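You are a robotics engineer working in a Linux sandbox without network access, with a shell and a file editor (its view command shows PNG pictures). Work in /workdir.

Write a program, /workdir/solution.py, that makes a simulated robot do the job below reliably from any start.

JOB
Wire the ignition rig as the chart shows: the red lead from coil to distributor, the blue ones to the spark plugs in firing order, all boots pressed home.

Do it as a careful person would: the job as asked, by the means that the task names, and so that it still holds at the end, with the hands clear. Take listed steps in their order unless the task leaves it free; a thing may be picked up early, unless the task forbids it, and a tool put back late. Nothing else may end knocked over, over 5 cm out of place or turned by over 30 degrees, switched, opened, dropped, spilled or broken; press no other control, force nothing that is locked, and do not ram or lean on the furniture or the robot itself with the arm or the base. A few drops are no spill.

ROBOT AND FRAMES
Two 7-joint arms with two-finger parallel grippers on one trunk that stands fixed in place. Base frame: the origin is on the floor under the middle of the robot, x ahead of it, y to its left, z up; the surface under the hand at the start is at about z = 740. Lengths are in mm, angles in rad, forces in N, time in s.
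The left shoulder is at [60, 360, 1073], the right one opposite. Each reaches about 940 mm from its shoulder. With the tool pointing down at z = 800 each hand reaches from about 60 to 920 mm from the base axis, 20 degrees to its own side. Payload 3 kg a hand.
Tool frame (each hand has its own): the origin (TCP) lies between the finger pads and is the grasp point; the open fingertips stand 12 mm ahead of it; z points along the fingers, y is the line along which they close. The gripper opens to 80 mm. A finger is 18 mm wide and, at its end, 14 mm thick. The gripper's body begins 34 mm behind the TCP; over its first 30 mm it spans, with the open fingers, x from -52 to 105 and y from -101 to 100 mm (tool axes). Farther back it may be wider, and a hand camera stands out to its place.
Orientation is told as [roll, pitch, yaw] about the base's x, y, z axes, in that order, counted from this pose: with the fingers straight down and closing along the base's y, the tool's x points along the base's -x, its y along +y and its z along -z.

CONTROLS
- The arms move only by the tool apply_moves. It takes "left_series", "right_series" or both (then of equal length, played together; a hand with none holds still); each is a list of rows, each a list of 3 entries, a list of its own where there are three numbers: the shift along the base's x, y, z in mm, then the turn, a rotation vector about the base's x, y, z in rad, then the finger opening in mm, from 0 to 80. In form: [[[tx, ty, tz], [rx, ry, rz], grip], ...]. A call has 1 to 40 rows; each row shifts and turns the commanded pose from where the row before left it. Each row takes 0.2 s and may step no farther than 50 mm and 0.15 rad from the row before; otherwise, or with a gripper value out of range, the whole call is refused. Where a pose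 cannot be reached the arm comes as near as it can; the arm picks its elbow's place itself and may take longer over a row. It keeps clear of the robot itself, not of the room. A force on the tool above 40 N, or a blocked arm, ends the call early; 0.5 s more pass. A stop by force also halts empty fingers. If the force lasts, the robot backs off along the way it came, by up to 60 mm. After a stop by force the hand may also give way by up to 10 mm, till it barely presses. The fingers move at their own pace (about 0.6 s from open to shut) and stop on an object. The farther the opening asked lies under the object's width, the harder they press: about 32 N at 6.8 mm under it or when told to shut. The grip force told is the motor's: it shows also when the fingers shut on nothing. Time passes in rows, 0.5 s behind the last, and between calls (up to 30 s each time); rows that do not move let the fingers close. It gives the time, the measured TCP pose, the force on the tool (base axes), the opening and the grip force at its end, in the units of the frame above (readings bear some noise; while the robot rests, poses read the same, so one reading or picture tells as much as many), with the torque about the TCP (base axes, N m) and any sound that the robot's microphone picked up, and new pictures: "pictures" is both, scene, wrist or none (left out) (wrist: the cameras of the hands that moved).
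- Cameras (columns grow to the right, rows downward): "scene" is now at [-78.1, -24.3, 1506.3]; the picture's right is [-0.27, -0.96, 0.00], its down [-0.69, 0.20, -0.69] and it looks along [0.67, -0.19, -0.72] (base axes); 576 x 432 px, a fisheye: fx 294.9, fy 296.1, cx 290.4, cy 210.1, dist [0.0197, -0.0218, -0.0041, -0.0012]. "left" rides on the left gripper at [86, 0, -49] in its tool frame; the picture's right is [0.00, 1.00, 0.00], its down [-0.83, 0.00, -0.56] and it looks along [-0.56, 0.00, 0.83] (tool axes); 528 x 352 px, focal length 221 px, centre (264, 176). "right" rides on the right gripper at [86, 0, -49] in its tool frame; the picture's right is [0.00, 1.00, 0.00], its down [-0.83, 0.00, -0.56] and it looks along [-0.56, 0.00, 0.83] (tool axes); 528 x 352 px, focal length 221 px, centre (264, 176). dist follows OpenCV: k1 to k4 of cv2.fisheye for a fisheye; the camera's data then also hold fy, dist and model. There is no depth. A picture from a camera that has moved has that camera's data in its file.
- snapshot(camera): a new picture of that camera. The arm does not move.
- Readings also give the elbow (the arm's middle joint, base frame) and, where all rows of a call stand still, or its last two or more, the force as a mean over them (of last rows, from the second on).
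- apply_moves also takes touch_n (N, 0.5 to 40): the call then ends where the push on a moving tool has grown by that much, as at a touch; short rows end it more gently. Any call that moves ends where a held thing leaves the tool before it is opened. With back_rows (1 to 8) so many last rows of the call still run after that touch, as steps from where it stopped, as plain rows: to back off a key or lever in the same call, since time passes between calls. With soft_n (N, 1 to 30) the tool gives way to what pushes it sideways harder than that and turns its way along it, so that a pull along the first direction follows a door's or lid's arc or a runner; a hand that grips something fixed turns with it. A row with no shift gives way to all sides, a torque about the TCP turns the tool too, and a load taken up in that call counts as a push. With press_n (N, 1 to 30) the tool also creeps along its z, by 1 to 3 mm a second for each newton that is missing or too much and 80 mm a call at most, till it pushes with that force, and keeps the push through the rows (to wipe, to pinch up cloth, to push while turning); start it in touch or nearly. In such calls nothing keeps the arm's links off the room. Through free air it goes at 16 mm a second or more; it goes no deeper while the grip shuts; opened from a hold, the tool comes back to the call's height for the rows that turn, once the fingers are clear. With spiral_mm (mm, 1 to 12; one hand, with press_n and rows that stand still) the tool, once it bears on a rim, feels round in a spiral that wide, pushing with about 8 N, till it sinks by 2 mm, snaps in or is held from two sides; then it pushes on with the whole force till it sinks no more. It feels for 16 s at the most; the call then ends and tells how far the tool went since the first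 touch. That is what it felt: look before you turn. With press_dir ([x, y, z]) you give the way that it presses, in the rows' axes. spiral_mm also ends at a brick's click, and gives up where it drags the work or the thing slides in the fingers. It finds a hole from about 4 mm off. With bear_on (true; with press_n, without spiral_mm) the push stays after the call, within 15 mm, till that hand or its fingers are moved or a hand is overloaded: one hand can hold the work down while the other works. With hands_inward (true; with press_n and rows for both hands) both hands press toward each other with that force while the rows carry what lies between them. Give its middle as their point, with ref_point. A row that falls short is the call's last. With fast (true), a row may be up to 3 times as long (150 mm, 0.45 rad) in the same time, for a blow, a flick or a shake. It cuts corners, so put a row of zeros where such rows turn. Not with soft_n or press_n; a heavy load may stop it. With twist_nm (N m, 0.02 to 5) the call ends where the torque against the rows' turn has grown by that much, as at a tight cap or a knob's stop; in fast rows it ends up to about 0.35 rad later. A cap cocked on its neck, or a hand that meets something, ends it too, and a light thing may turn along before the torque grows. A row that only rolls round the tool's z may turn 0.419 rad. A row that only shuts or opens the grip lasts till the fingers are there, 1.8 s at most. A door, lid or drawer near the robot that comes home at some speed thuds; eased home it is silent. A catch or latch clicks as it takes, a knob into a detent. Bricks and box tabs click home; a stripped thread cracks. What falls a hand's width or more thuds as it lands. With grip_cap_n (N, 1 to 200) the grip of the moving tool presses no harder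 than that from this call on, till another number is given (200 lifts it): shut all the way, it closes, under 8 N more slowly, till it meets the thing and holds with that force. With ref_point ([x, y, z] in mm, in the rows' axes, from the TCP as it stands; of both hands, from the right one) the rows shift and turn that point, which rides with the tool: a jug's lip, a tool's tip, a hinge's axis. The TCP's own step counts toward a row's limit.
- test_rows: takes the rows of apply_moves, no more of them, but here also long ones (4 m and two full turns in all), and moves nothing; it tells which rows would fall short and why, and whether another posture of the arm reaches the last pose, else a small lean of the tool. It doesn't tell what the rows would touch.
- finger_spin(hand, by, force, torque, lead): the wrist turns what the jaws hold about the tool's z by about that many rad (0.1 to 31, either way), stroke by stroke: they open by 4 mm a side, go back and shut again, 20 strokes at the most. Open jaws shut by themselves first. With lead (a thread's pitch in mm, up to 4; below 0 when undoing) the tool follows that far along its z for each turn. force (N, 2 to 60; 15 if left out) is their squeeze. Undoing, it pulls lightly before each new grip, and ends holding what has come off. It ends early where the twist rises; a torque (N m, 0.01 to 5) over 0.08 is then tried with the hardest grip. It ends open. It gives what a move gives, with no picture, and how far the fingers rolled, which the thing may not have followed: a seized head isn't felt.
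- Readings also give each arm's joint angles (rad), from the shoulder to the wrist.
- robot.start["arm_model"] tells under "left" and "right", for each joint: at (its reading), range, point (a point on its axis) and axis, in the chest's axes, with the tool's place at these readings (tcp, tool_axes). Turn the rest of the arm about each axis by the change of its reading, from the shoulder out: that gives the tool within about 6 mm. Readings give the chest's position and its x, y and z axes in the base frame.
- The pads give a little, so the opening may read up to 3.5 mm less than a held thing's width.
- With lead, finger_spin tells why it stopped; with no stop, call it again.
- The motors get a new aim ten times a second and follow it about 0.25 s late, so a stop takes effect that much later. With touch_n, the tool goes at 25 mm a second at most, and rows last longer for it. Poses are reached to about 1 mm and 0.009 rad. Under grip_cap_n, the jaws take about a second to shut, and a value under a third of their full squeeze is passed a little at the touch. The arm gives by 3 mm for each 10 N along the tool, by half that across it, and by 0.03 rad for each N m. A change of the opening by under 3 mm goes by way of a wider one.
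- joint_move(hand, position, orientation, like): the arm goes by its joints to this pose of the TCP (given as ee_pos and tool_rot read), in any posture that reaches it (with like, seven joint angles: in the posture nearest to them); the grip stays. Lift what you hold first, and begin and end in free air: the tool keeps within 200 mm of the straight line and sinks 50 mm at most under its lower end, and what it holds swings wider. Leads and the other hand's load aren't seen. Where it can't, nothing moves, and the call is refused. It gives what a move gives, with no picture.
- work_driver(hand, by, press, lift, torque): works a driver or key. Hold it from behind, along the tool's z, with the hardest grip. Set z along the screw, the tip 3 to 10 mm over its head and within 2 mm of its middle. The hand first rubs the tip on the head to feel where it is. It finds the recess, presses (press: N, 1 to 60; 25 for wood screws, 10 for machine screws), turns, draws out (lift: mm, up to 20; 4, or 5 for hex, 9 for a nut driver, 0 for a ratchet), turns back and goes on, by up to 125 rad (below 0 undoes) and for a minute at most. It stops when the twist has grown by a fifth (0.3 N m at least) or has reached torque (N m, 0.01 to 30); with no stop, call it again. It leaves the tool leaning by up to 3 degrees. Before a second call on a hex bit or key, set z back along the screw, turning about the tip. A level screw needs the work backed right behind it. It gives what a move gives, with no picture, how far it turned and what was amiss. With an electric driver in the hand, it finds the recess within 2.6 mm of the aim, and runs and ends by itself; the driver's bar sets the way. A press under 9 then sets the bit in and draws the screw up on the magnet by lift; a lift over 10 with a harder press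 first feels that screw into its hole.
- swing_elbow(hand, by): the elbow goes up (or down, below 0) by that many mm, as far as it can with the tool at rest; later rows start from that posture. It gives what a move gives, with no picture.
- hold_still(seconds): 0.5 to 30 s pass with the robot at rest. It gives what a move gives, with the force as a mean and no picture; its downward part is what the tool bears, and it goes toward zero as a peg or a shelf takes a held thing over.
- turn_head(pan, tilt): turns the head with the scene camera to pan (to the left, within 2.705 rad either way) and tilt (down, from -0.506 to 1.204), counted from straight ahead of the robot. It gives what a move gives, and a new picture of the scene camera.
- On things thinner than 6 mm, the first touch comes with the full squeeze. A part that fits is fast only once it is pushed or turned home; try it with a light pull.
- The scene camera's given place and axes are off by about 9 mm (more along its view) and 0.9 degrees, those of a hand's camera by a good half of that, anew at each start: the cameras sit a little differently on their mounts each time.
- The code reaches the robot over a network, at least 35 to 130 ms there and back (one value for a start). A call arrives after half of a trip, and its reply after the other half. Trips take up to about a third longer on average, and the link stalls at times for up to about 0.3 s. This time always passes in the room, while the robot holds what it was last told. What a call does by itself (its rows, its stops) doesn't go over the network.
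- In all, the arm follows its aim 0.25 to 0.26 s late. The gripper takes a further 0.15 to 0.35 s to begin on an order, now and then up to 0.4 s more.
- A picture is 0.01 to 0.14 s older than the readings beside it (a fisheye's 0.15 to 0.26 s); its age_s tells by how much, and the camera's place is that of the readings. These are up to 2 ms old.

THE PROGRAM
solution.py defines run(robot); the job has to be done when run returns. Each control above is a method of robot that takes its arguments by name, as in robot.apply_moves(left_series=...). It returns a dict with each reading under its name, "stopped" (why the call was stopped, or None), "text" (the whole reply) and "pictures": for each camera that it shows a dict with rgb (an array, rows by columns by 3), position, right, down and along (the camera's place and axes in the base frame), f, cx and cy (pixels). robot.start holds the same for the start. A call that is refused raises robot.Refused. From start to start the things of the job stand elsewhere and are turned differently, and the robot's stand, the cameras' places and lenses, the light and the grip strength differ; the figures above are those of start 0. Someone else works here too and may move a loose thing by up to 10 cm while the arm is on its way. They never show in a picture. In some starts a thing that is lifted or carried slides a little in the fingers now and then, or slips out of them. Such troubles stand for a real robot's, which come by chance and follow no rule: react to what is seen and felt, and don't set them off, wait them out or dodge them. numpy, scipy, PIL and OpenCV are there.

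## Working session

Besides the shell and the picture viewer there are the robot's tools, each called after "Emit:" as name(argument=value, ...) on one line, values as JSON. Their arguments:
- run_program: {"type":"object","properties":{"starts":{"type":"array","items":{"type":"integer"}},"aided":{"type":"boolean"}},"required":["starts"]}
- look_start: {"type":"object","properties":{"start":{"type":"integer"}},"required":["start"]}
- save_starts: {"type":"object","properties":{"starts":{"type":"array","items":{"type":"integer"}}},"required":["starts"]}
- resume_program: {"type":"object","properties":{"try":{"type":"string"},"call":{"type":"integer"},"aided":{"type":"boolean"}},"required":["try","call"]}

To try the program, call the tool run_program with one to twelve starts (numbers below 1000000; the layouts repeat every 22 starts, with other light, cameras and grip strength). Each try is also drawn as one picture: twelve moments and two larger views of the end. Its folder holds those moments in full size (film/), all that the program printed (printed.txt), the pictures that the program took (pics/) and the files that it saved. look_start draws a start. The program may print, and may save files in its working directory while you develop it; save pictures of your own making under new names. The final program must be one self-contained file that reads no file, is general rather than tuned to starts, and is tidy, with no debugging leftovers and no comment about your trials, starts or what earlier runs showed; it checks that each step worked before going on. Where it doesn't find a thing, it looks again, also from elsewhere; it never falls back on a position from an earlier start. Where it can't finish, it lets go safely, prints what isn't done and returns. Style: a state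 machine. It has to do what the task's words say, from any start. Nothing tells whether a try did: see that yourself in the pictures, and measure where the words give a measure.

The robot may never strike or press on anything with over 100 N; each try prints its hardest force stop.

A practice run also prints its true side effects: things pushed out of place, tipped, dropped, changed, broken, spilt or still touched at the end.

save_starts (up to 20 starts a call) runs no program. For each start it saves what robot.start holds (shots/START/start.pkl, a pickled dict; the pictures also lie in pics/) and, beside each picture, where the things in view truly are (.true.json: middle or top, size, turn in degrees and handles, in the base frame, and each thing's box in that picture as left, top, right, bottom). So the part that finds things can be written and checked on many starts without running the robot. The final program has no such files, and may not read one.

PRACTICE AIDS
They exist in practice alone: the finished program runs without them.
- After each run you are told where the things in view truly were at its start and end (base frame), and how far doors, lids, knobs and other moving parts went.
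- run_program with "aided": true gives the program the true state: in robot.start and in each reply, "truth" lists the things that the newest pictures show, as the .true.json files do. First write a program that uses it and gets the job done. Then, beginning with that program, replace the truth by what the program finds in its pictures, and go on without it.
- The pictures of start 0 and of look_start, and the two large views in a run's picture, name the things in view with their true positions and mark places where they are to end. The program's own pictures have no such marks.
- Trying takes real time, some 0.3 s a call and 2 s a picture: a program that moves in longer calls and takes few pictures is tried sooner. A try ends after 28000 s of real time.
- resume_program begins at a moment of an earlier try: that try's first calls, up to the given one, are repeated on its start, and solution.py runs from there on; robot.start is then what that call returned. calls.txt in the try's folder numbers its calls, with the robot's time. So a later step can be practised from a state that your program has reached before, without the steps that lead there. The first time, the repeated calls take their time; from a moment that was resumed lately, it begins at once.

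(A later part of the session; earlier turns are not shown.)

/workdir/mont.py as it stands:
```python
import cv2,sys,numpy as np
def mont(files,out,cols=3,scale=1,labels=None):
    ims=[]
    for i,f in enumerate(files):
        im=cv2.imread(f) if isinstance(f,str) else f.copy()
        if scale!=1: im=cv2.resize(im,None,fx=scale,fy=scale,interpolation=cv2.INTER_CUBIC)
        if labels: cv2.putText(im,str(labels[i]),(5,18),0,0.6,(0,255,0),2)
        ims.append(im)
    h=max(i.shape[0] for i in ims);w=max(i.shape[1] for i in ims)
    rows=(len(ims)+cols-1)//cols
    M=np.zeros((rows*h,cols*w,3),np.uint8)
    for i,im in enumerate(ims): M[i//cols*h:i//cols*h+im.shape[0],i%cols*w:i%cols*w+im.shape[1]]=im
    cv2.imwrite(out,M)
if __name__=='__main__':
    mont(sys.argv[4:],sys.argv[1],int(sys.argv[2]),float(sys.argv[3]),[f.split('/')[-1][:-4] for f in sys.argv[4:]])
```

View /workdir/v/a.png

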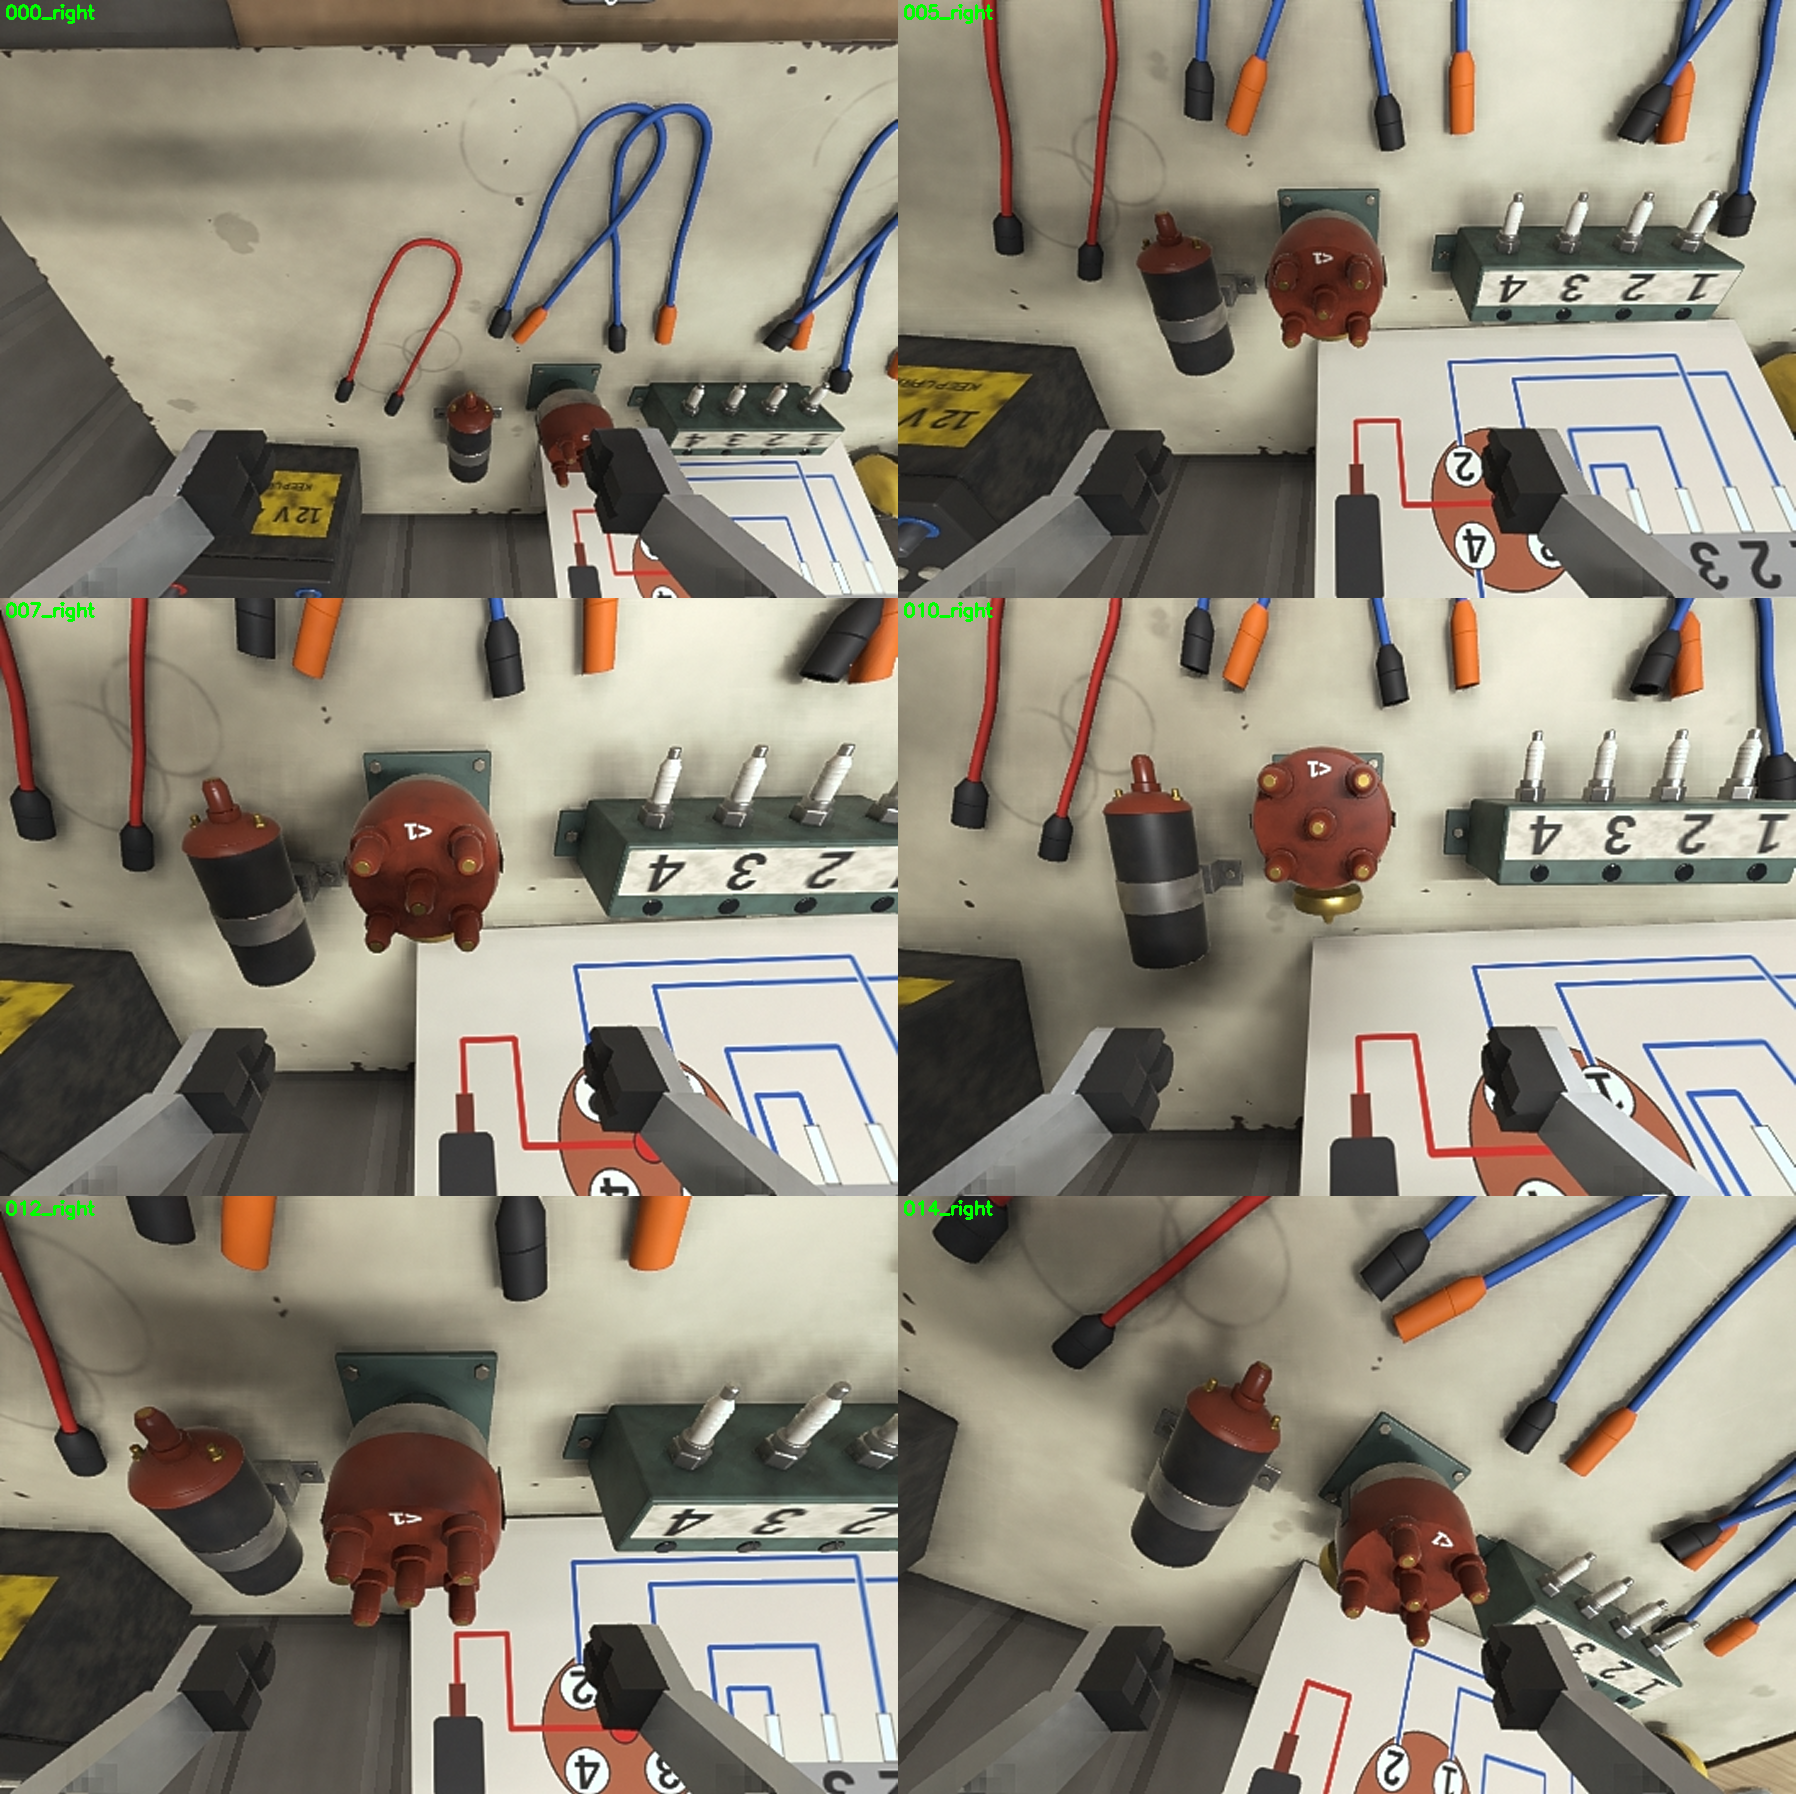

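View /workdir/v/b.png

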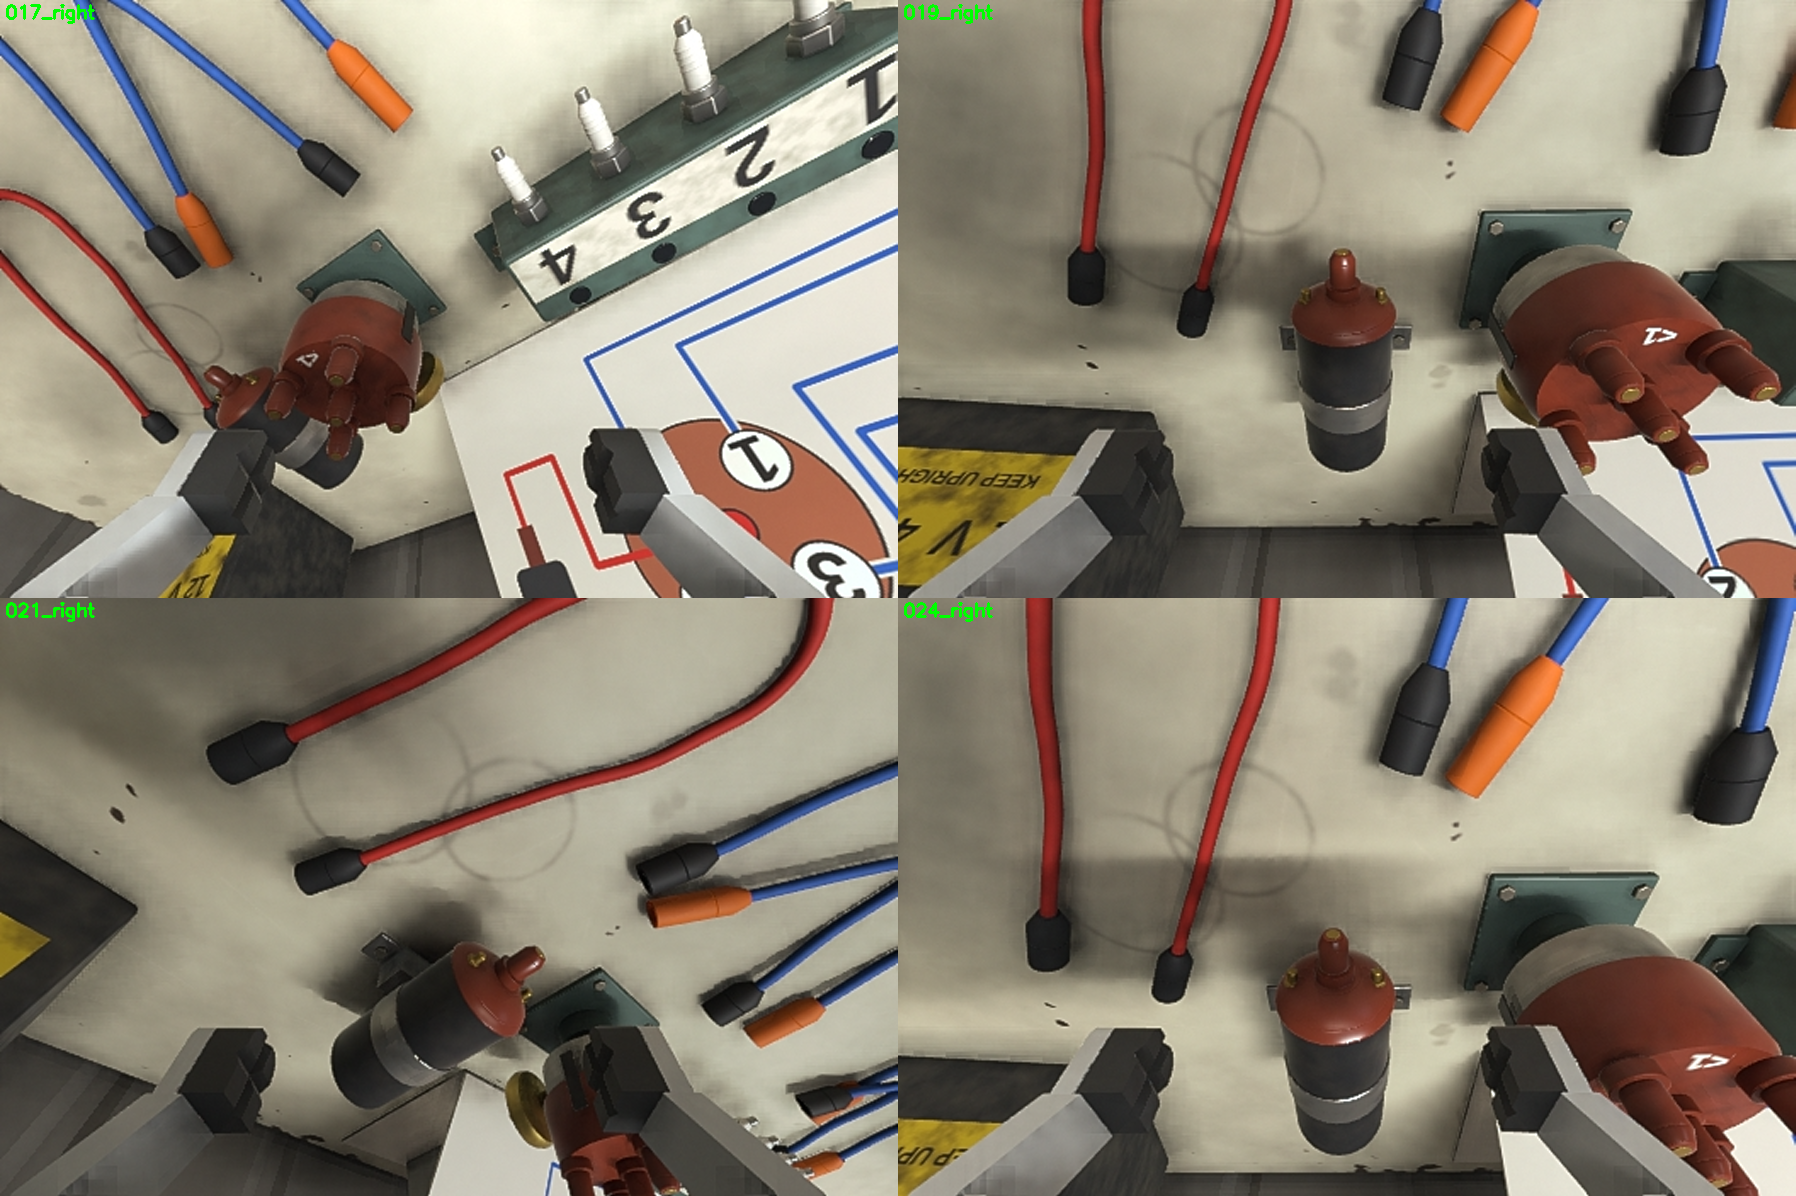

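View /workdir/v/c.png

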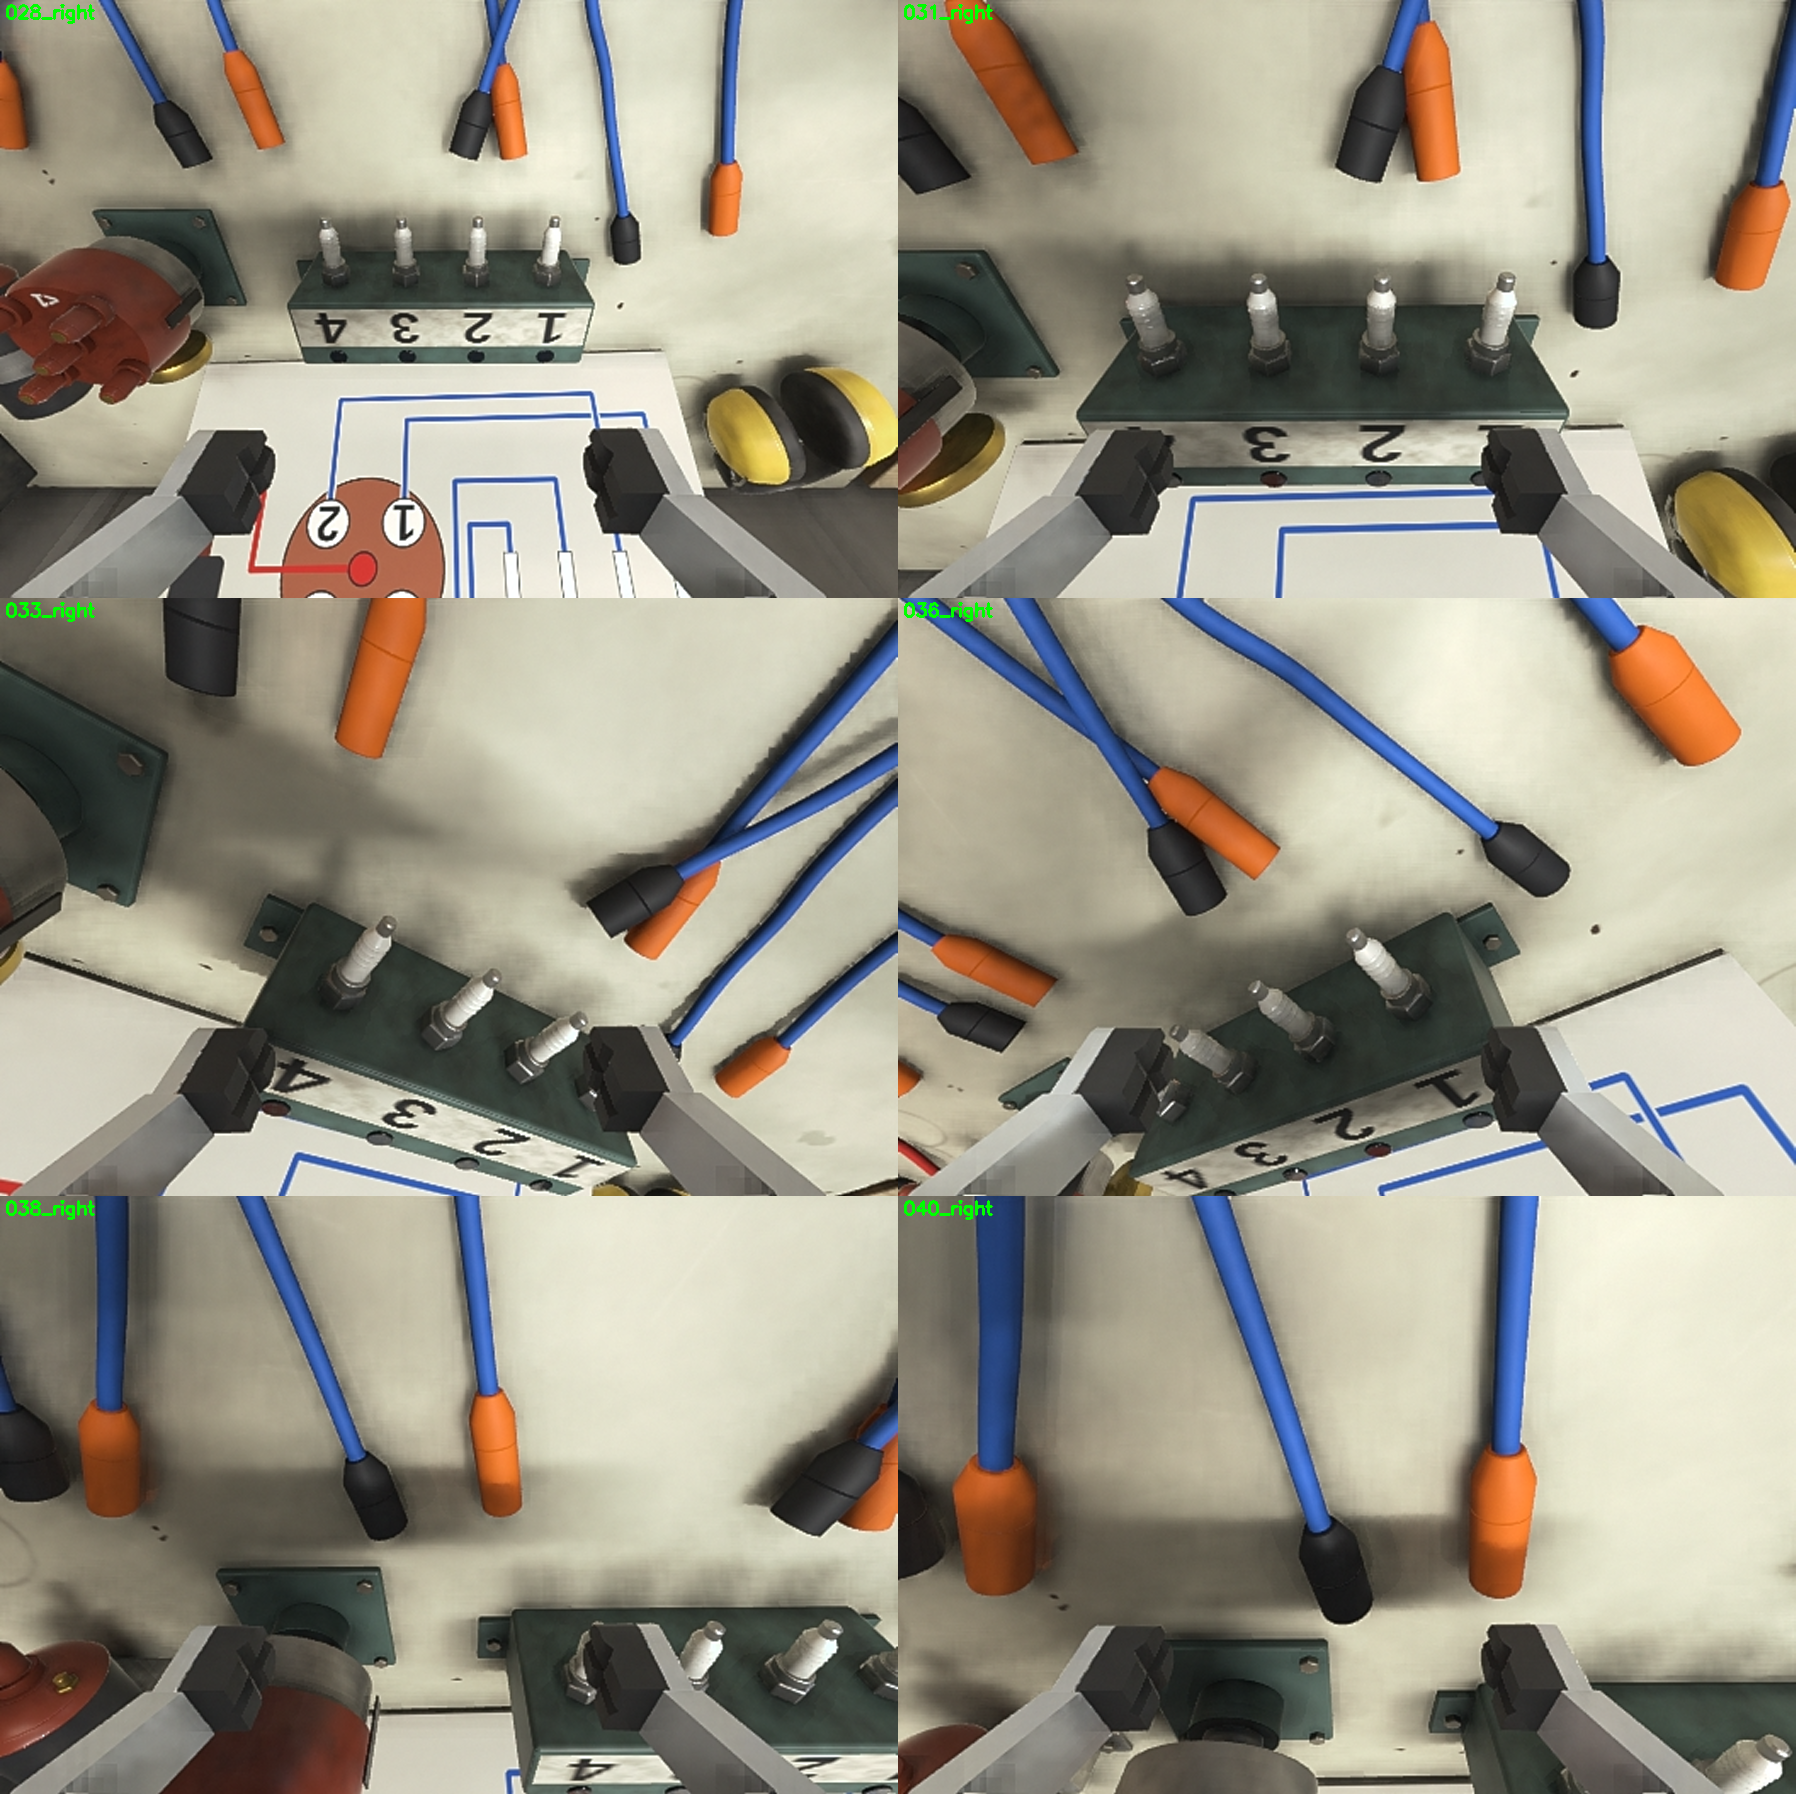

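```bash
cd /workdir; cat > base.py <<'E'
import numpy as np, pickle
from scipy.spatial.transform import Rotation as Rot
R0=np.diag([-1.,1,-1])
def Rof(rpy): return Rot.from_euler('xyz',rpy).as_matrix()@R0
def Rxz(x,z):
    x=np.array(x,float);z=np.array(z,float);z/=np.linalg.norm(z);x-=z*(x@z);x/=np.linalg.norm(x);return np.c_[x,np.cross(z,x),z]
class B:
    def __init__(s,robot): s.robot=robot; s.r=robot.start; s.pics=[]; s.g={'left':80,'right':80}
    def pose(s,h): return np.array(s.r[h+'_ee_pos']),Rof(s.r[h+'_tool_rot'])
    def go(s,h,p,R=None,g=None,step=40,**kw):
        p0,Ra=s.pose(h)
        if g is not None: s.g[h]=g
        g=s.g[h]
        if R is None: R=Ra
        if np.shape(R)==(3,): R=Rof(R)
        rv=Rot.from_matrix(R@Ra.T).as_rotvec(); d=np.array(p)-p0
        n=int(max(np.linalg.norm(d)/step,np.linalg.norm(rv)/.12))+1
        rows=[[list(d/n),list(rv/n),g]]*n+[[[0,0,0],[0,0,0],g]]*2
        s.r=s.robot.apply_moves(**{h+'_series':rows},**kw)
        print(h,np.round(p,1),'->',s.r[h+'_ee_pos'],s.r[h+'_tool_rot'],'F',s.r[h+'_force'],'w',s.r[h+'_width'],s.r['stopped'],s.r.get('sound'))
    def snap(s,c):
        r=s.robot.snapshot(camera=c); s.pics.append((c,r['pictures'][c],{k:v for k,v in s.r.items() if k!='pictures'},r.get('truth')))
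        return r
    def save(s): pickle.dump(s.pics,open('pics.pkl','wb'))
E
cat base.py - > solution.py <<'E'
def run(robot):
    b=B(robot)
    b.go('left',[500,130,1050],[0,0,0])
    b.go('right',[500,-200,1000],[0,0,0])
    # left camera looks along -y at right hand
    b.go('left',[500,60,1000],[0,0,-1.57])
    b.go('left',[500,60,950],Rxz([0,0.56,-0.83],[0,-0.83,-0.56]))
    b.snap('left')
    b.go('right',[500,-200,930],[0,0,0]); b.snap('left')
    b.go('right',[500,-120,890],[0,0,0]); b.snap('left')
    b.go('right',[500,-100,870],[0,0,0]); b.snap('left')
    b.go('right',[500,-100,900],[0,0,0.8]); b.snap('left')
    b.go('right',[500,-100,870],[0,0,1.57]); b.snap('left')
    b.go('right',[500,-30,890],[0,0,1.57],30); b.snap('left')
    b.go('right',[500,-200,1000],[0,0,0],0); b.snap('right')
    b.go('right',[500,-200,1000],[0,0,0],20); b.go('right',[500,-200,1000]); b.snap('right')
    b.go('left',[450,350,1050],[0,0,0])
    for pitch in [0,0.6,0.8,1.0,-0.3,-0.5]:
        b.go('right',[450,-600,880],[0,pitch,1.57],30)
        b.go('right',[450,-600,810],[0,pitch,1.57],30,touch_n=4)
        b.go('right',[450,-600,740],[0,pitch,1.57],30,step=3,touch_n=4)
        print(b.r['right_wrist_torque'])
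    print(b.r['text'])
    b.go('right',[450,-600,900],[0,0,1.57],30)
    b.save()
E
```

```text
(no output)
```

Emit:
run_program(starts=[0])

```text
start 0: the program ran to its end; ended at 99 s after 42 calls; force stops 0; side effects: none; picture: runs/005_start0/film.png
truly, at the start (base frame, mm): blue ignition lead middle [499.0, 115.0, 744.0]; black tower boot middle [635.0, 128.0, 749.0], turned -71.0 degrees; orange plug boot middle [608.0, 188.0, 748.0], turned -71.0 degrees; blue ignition lead middle [431.0, 33.0, 747.0]; black tower boot middle [559.0, 16.0, 755.0], turned 72.0 degrees; orange plug boot middle [554.0, 37.0, 750.0], turned 103.0 degrees; blue ignition lead middle [429.0, -164.0, 746.0]; black tower boot middle [564.0, -164.0, 749.0], turned -77.0 degrees; orange plug boot middle [547.0, -114.0, 748.0], turned -81.0 degrees; blue ignition lead middle [424.0, -233.0, 746.0]; black tower boot middle [543.0, -297.0, 749.0], turned -106.0 degrees; orange plug boot middle [546.0, -263.0, 749.0], turned -118.0 degrees; red ignition lead middle [544.0, -403.0, 744.0]; black tower boot middle [649.0, -486.0, 749.0], turned -114.0 degrees; black tower boot middle [676.0, -426.0, 749.0], turned -114.0 degrees; wiring chart middle [853.0, -12.0, 873.0], turned -88.0 degrees
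truly, at the end (base frame, mm): blue ignition lead middle [499.0, 115.0, 744.0]; black tower boot middle [635.0, 128.0, 749.0], turned -71.0 degrees; orange plug boot middle [608.0, 188.0, 748.0], turned -71.0 degrees; blue ignition lead middle [431.0, 33.0, 747.0]; black tower boot middle [559.0, 16.0, 755.0], turned 72.0 degrees; orange plug boot middle [554.0, 37.0, 750.0], turned 103.0 degrees; blue ignition lead middle [429.0, -164.0, 746.0]; black tower boot middle [564.0, -164.0, 749.0], turned -77.0 degrees; orange plug boot middle [547.0, -114.0, 748.0], turned -81.0 degrees; blue ignition lead middle [424.0, -233.0, 746.0]; black tower boot middle [543.0, -297.0, 749.0], turned -106.0 degrees; orange plug boot middle [546.0, -263.0, 749.0], turned -118.0 degrees; red ignition lead middle [544.0, -403.0, 744.0]; black tower boot middle [649.0, -486.0, 749.0], turned -114.0 degrees; black tower boot middle [676.0, -426.0, 749.0], turned -114.0 degrees; car battery middle [860.0, -600.0, 835.0], turned -96.0 degrees
, 1.574] F [0.3, 0.1, 0.0] w 29.8 None None
right [ 450 -600  810] -> [450.4, -597.9, 810.3] [-0.009, 1.002, 1.559] F [0.1, -0.1, 0.0] w 29.8 None None
right [ 450 -600  740] -> [451.7, -600.0, 759.7] [-0.007, 1.0, 1.56] F [0.2, -0.4, -0.1] w 29.8 stopped in row 19 (right hand): the force on the tool changed by as much as was asked; the commanded pose now lies on the row's line, as far along as the tool got None
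[0.01, -0.01, 0.0]
right [ 450 -600  880] -> [450.8, -601.0, 879.1] [-0.002, -0.299, 1.576] F [0.4, 0.0, 0.2] w 29.8 None None
right [ 450 -600  810] -> [447.5, -599.7, 809.9] [-0.002, -0.298, 1.567] F [0.5, 0.1, -0.3] w 29.8 None None
right [ 450 -600  740] -> [452.0, -600.2, 754.4] [-0.002, -0.298, 1.567] F [0.1, 0.1, 0.0] w 29.8 stopped in row 22 (right hand): the force on the tool changed by as much as was asked; the commanded pose now lies on the row's line, as far along as the tool got None
[0.01, 0.03, -0.01]
right [ 450 -600  880] -> [447.8, -599.3, 879.2] [0.002, -0.496, 1.572] F [0.0, 0.3, -0.2] w 29.8 None None
right [ 450 -600  810] -> [453.0, -600.6, 809.8] [0.0, -0.502, 1.574] F [-0.4, -0.1, -0.2] w 29.8 None None
right [ 450 -600  740] -> [448.9, -599.7, 755.1] [0.0, -0.502, 1.574] F [-0.1, -0.2, -1.1] w 29.8 stopped in row 21 (right hand): the force on the tool changed by as much as was asked; the commanded pose now lies on the row's line, as far along as the tool got None
[-0.01, 0.01, 0.01]
time_s: 96.5
left_ee_pos: [451.9, 349.5, 1048.9]
left_tool_rot: [-0.003, -0.003, -0.003]
left_force: [0.7, 0.3, -0.8]
left_wrist_torque: [0.0, 0.01, 0.0]
left_width: 80.3
left_grip_force: 0.0
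left_joint angles: [-0.272, -0.473, 0.286, 2.592, 0.155, 1.009, -0.103]
left_elbow: [-4.6, 316.9, 1389.5]
right_ee_pos: [448.9, -599.7, 755.1]
right_tool_rot: [0.0, -0.502, 1.574]
right_force: [-0.1, -0.2, -1.1]
right_wrist_torque: [-0.01, 0.01, 0.01]
right_width: 29.8
right_grip_force: 0.0
right_joint angles: [-0.543, 0.531, -0.105, 2.244, 0.646, 0.803, -2.77]
right_elbow: [251.4, -486.4, 1304.5]
right joints allow a turn about the tool's z of: [5.061, -1.92]
chest position: [0.1, 0.1, 1073.2]
chest axes: [[1.0, 0.0, 0.0], [0.0, 1.0, 0.0], [0.0, 0.0, 1.0]]
head pan, tilt: [-0.276, 0.805]
stopped in row 21 (right hand): the force on the tool changed by as much as was asked; the commanded pose now lies on the row's line, as far along as the tool got
right [ 450 -600  900] -> [449.2, -599.2, 899.1] [-0.002, -0.004, 1.571] F [0.3, -0.1, 1.1] w 29.8 None None
```

```bash
cd /workdir; grep -- '->' runs/005_start0/printed.txt | cut -c1-130 | grep -E '740|^left'; python3 mont.py v/a.png 3 1.1 $(ls runs/005_start0/pics/*t.png | tail -n 9)
```

```text
left [ 500  130 1050] -> [499.8, 126.1, 1051.8] [0.0, 0.0, 0.002] F [1.0, 1.2, 0.1] w 80.3 None None
left [ 500   60 1000] -> [500.6, 63.6, 997.6] [-0.003, -0.003, -1.569] F [0.0, 0.3, 0.6] w 80.3 None None
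left [500  60 950] -> [498.5, 61.5, 950.7] [0.002, -0.974, -1.569] F [0.3, -0.3, -0.6] w 80.3 None None
left [ 450  350 1050] -> [451.9, 349.6, 1048.9] [-0.003, -0.003, -0.002] F [0.3, 0.6, 0.7] w 80.3 None None
right [ 450 -600  740] -> [449.2, -600.1, 752.5] [-0.004, 0.002, 1.569] F [0.6, -0.1, 0.1] w 29.9 stopped in row 21 (right hand): 
right [ 450 -600  740] -> [449.4, -600.7, 755.1] [0.002, 0.606, 1.569] F [0.5, 0.1, -0.3] w 29.9 stopped in row 20 (right hand): t
right [ 450 -600  740] -> [449.8, -599.9, 755.2] [-0.009, 0.796, 1.564] F [-0.2, 1.2, 1.2] w 30.1 stopped in row 21 (right hand): 
right [ 450 -600  740] -> [451.7, -600.0, 759.7] [-0.007, 1.0, 1.56] F [0.2, -0.4, -0.1] w 29.8 stopped in row 19 (right hand): th
right [ 450 -600  740] -> [452.0, -600.2, 754.4] [-0.002, -0.298, 1.567] F [0.1, 0.1, 0.0] w 29.8 stopped in row 22 (right hand): 
right [ 450 -600  740] -> [448.9, -599.7, 755.1] [0.0, -0.502, 1.574] F [-0.1, -0.2, -1.1] w 29.8 stopped in row 21 (right hand): 
```

View /workdir/v/a.png

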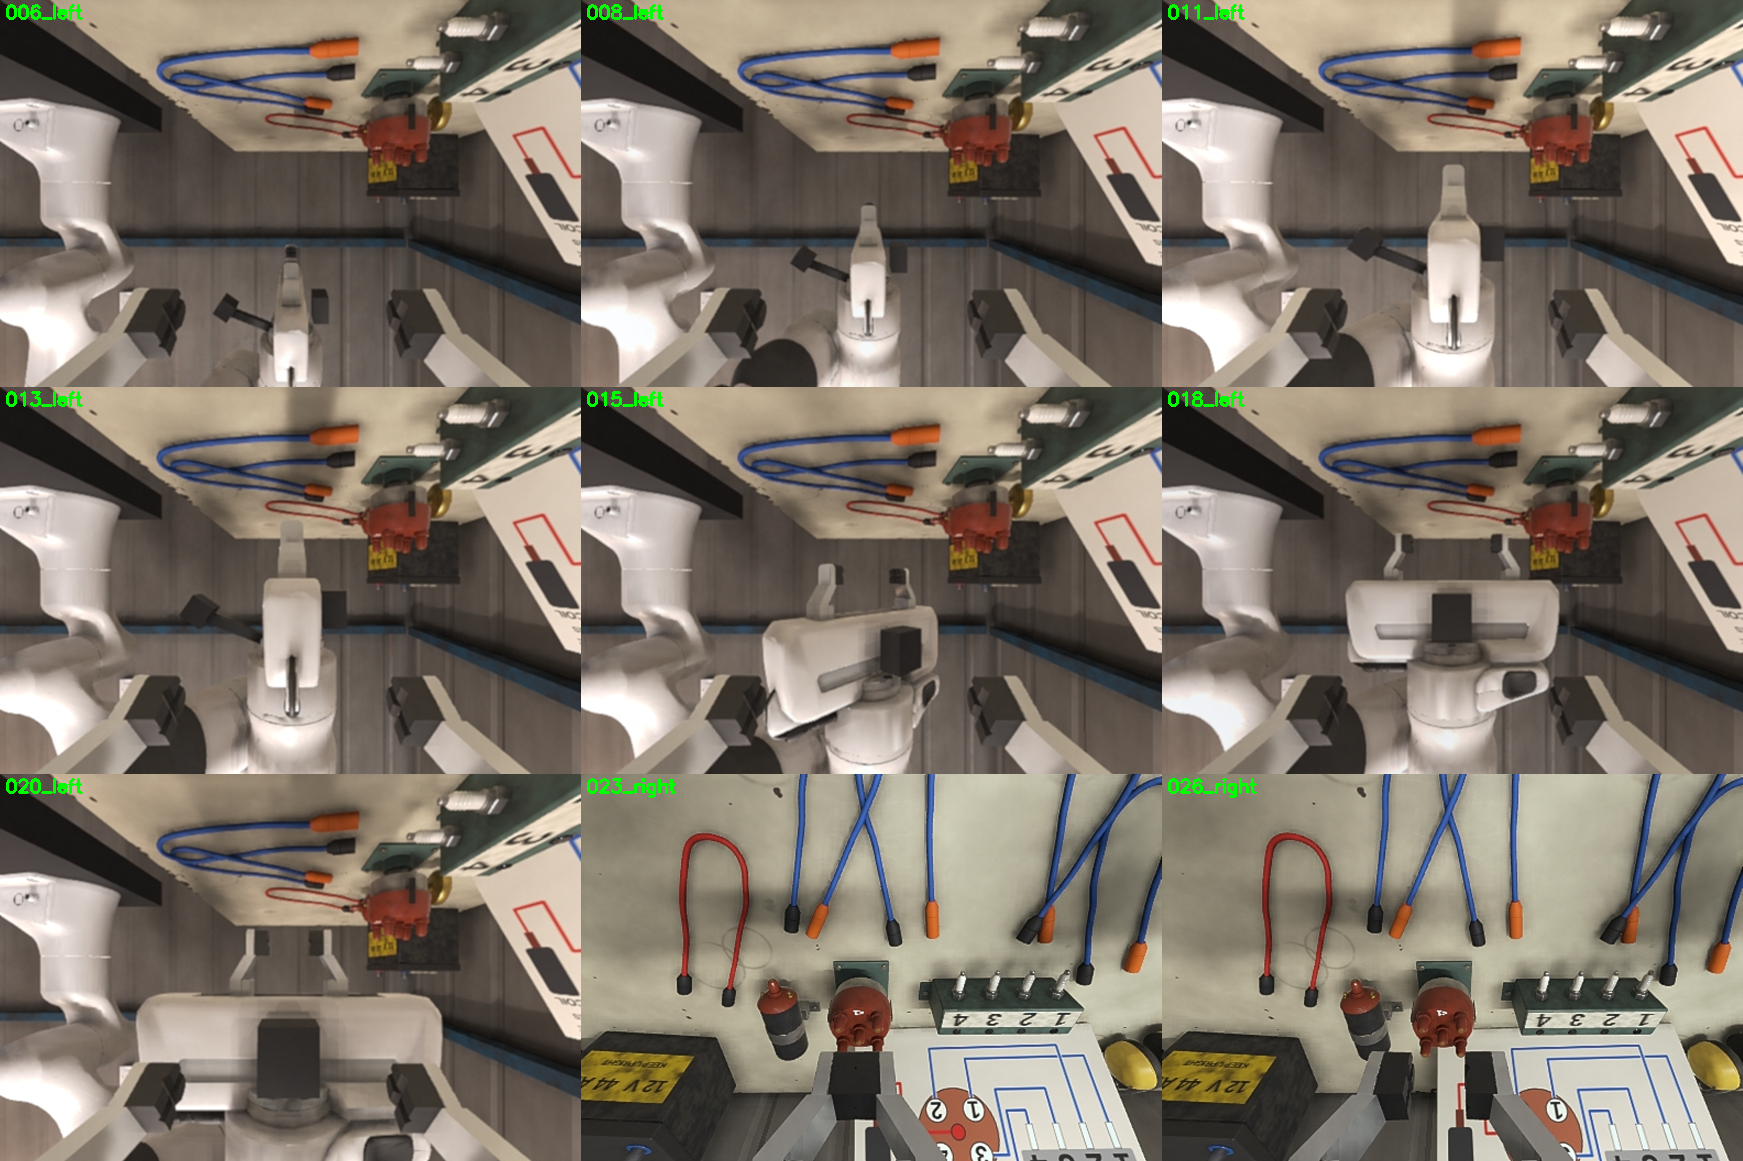

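```bash
cd /workdir; cat > zoom.py <<'E'
import cv2,sys,numpy as np
def zoom(f,x0,y0,x1,y1,s,grid=10):
    im=cv2.imread(f) if isinstance(f,str) else f
    im=cv2.resize(im[y0:y1,x0:x1],None,fx=s,fy=s,interpolation=cv2.INTER_CUBIC)
    if grid:
        for x in range((x0//grid+1)*grid,x1,grid):
            X=int((x-x0+.5)*s); cv2.line(im,(X,0),(X,6),(0,255,0)); 
            if x%(2*grid)==0: cv2.putText(im,str(x),(X-12,18),0,.4,(0,255,0))
        for y in range((y0//grid+1)*grid,y1,grid):
            Y=int((y-y0+.5)*s); cv2.line(im,(0,Y),(6,Y),(0,255,0)); 
            if y%(2*grid)==0: cv2.putText(im,str(y),(8,Y+4),0,.4,(0,255,0))
    return im
def gam(im,g=0.55): return (255*(im/255.)**g).astype(np.uint8)
E
python3 -c "
from zoom import *; from mont import *
d='runs/005_start0/pics/'
mont([gam(zoom(d+'020_left.png',200,130,330,210,6)),gam(zoom('runs/004_start0/pics/021_right.png',70,240,200,320,6)),gam(zoom('runs/004_start0/pics/017_right.png',320,240,450,320,6)),gam(zoom(d+'026_right.png',190,240,320,320,6))],'v/a.png',2)"
```

```text
(no output)
```

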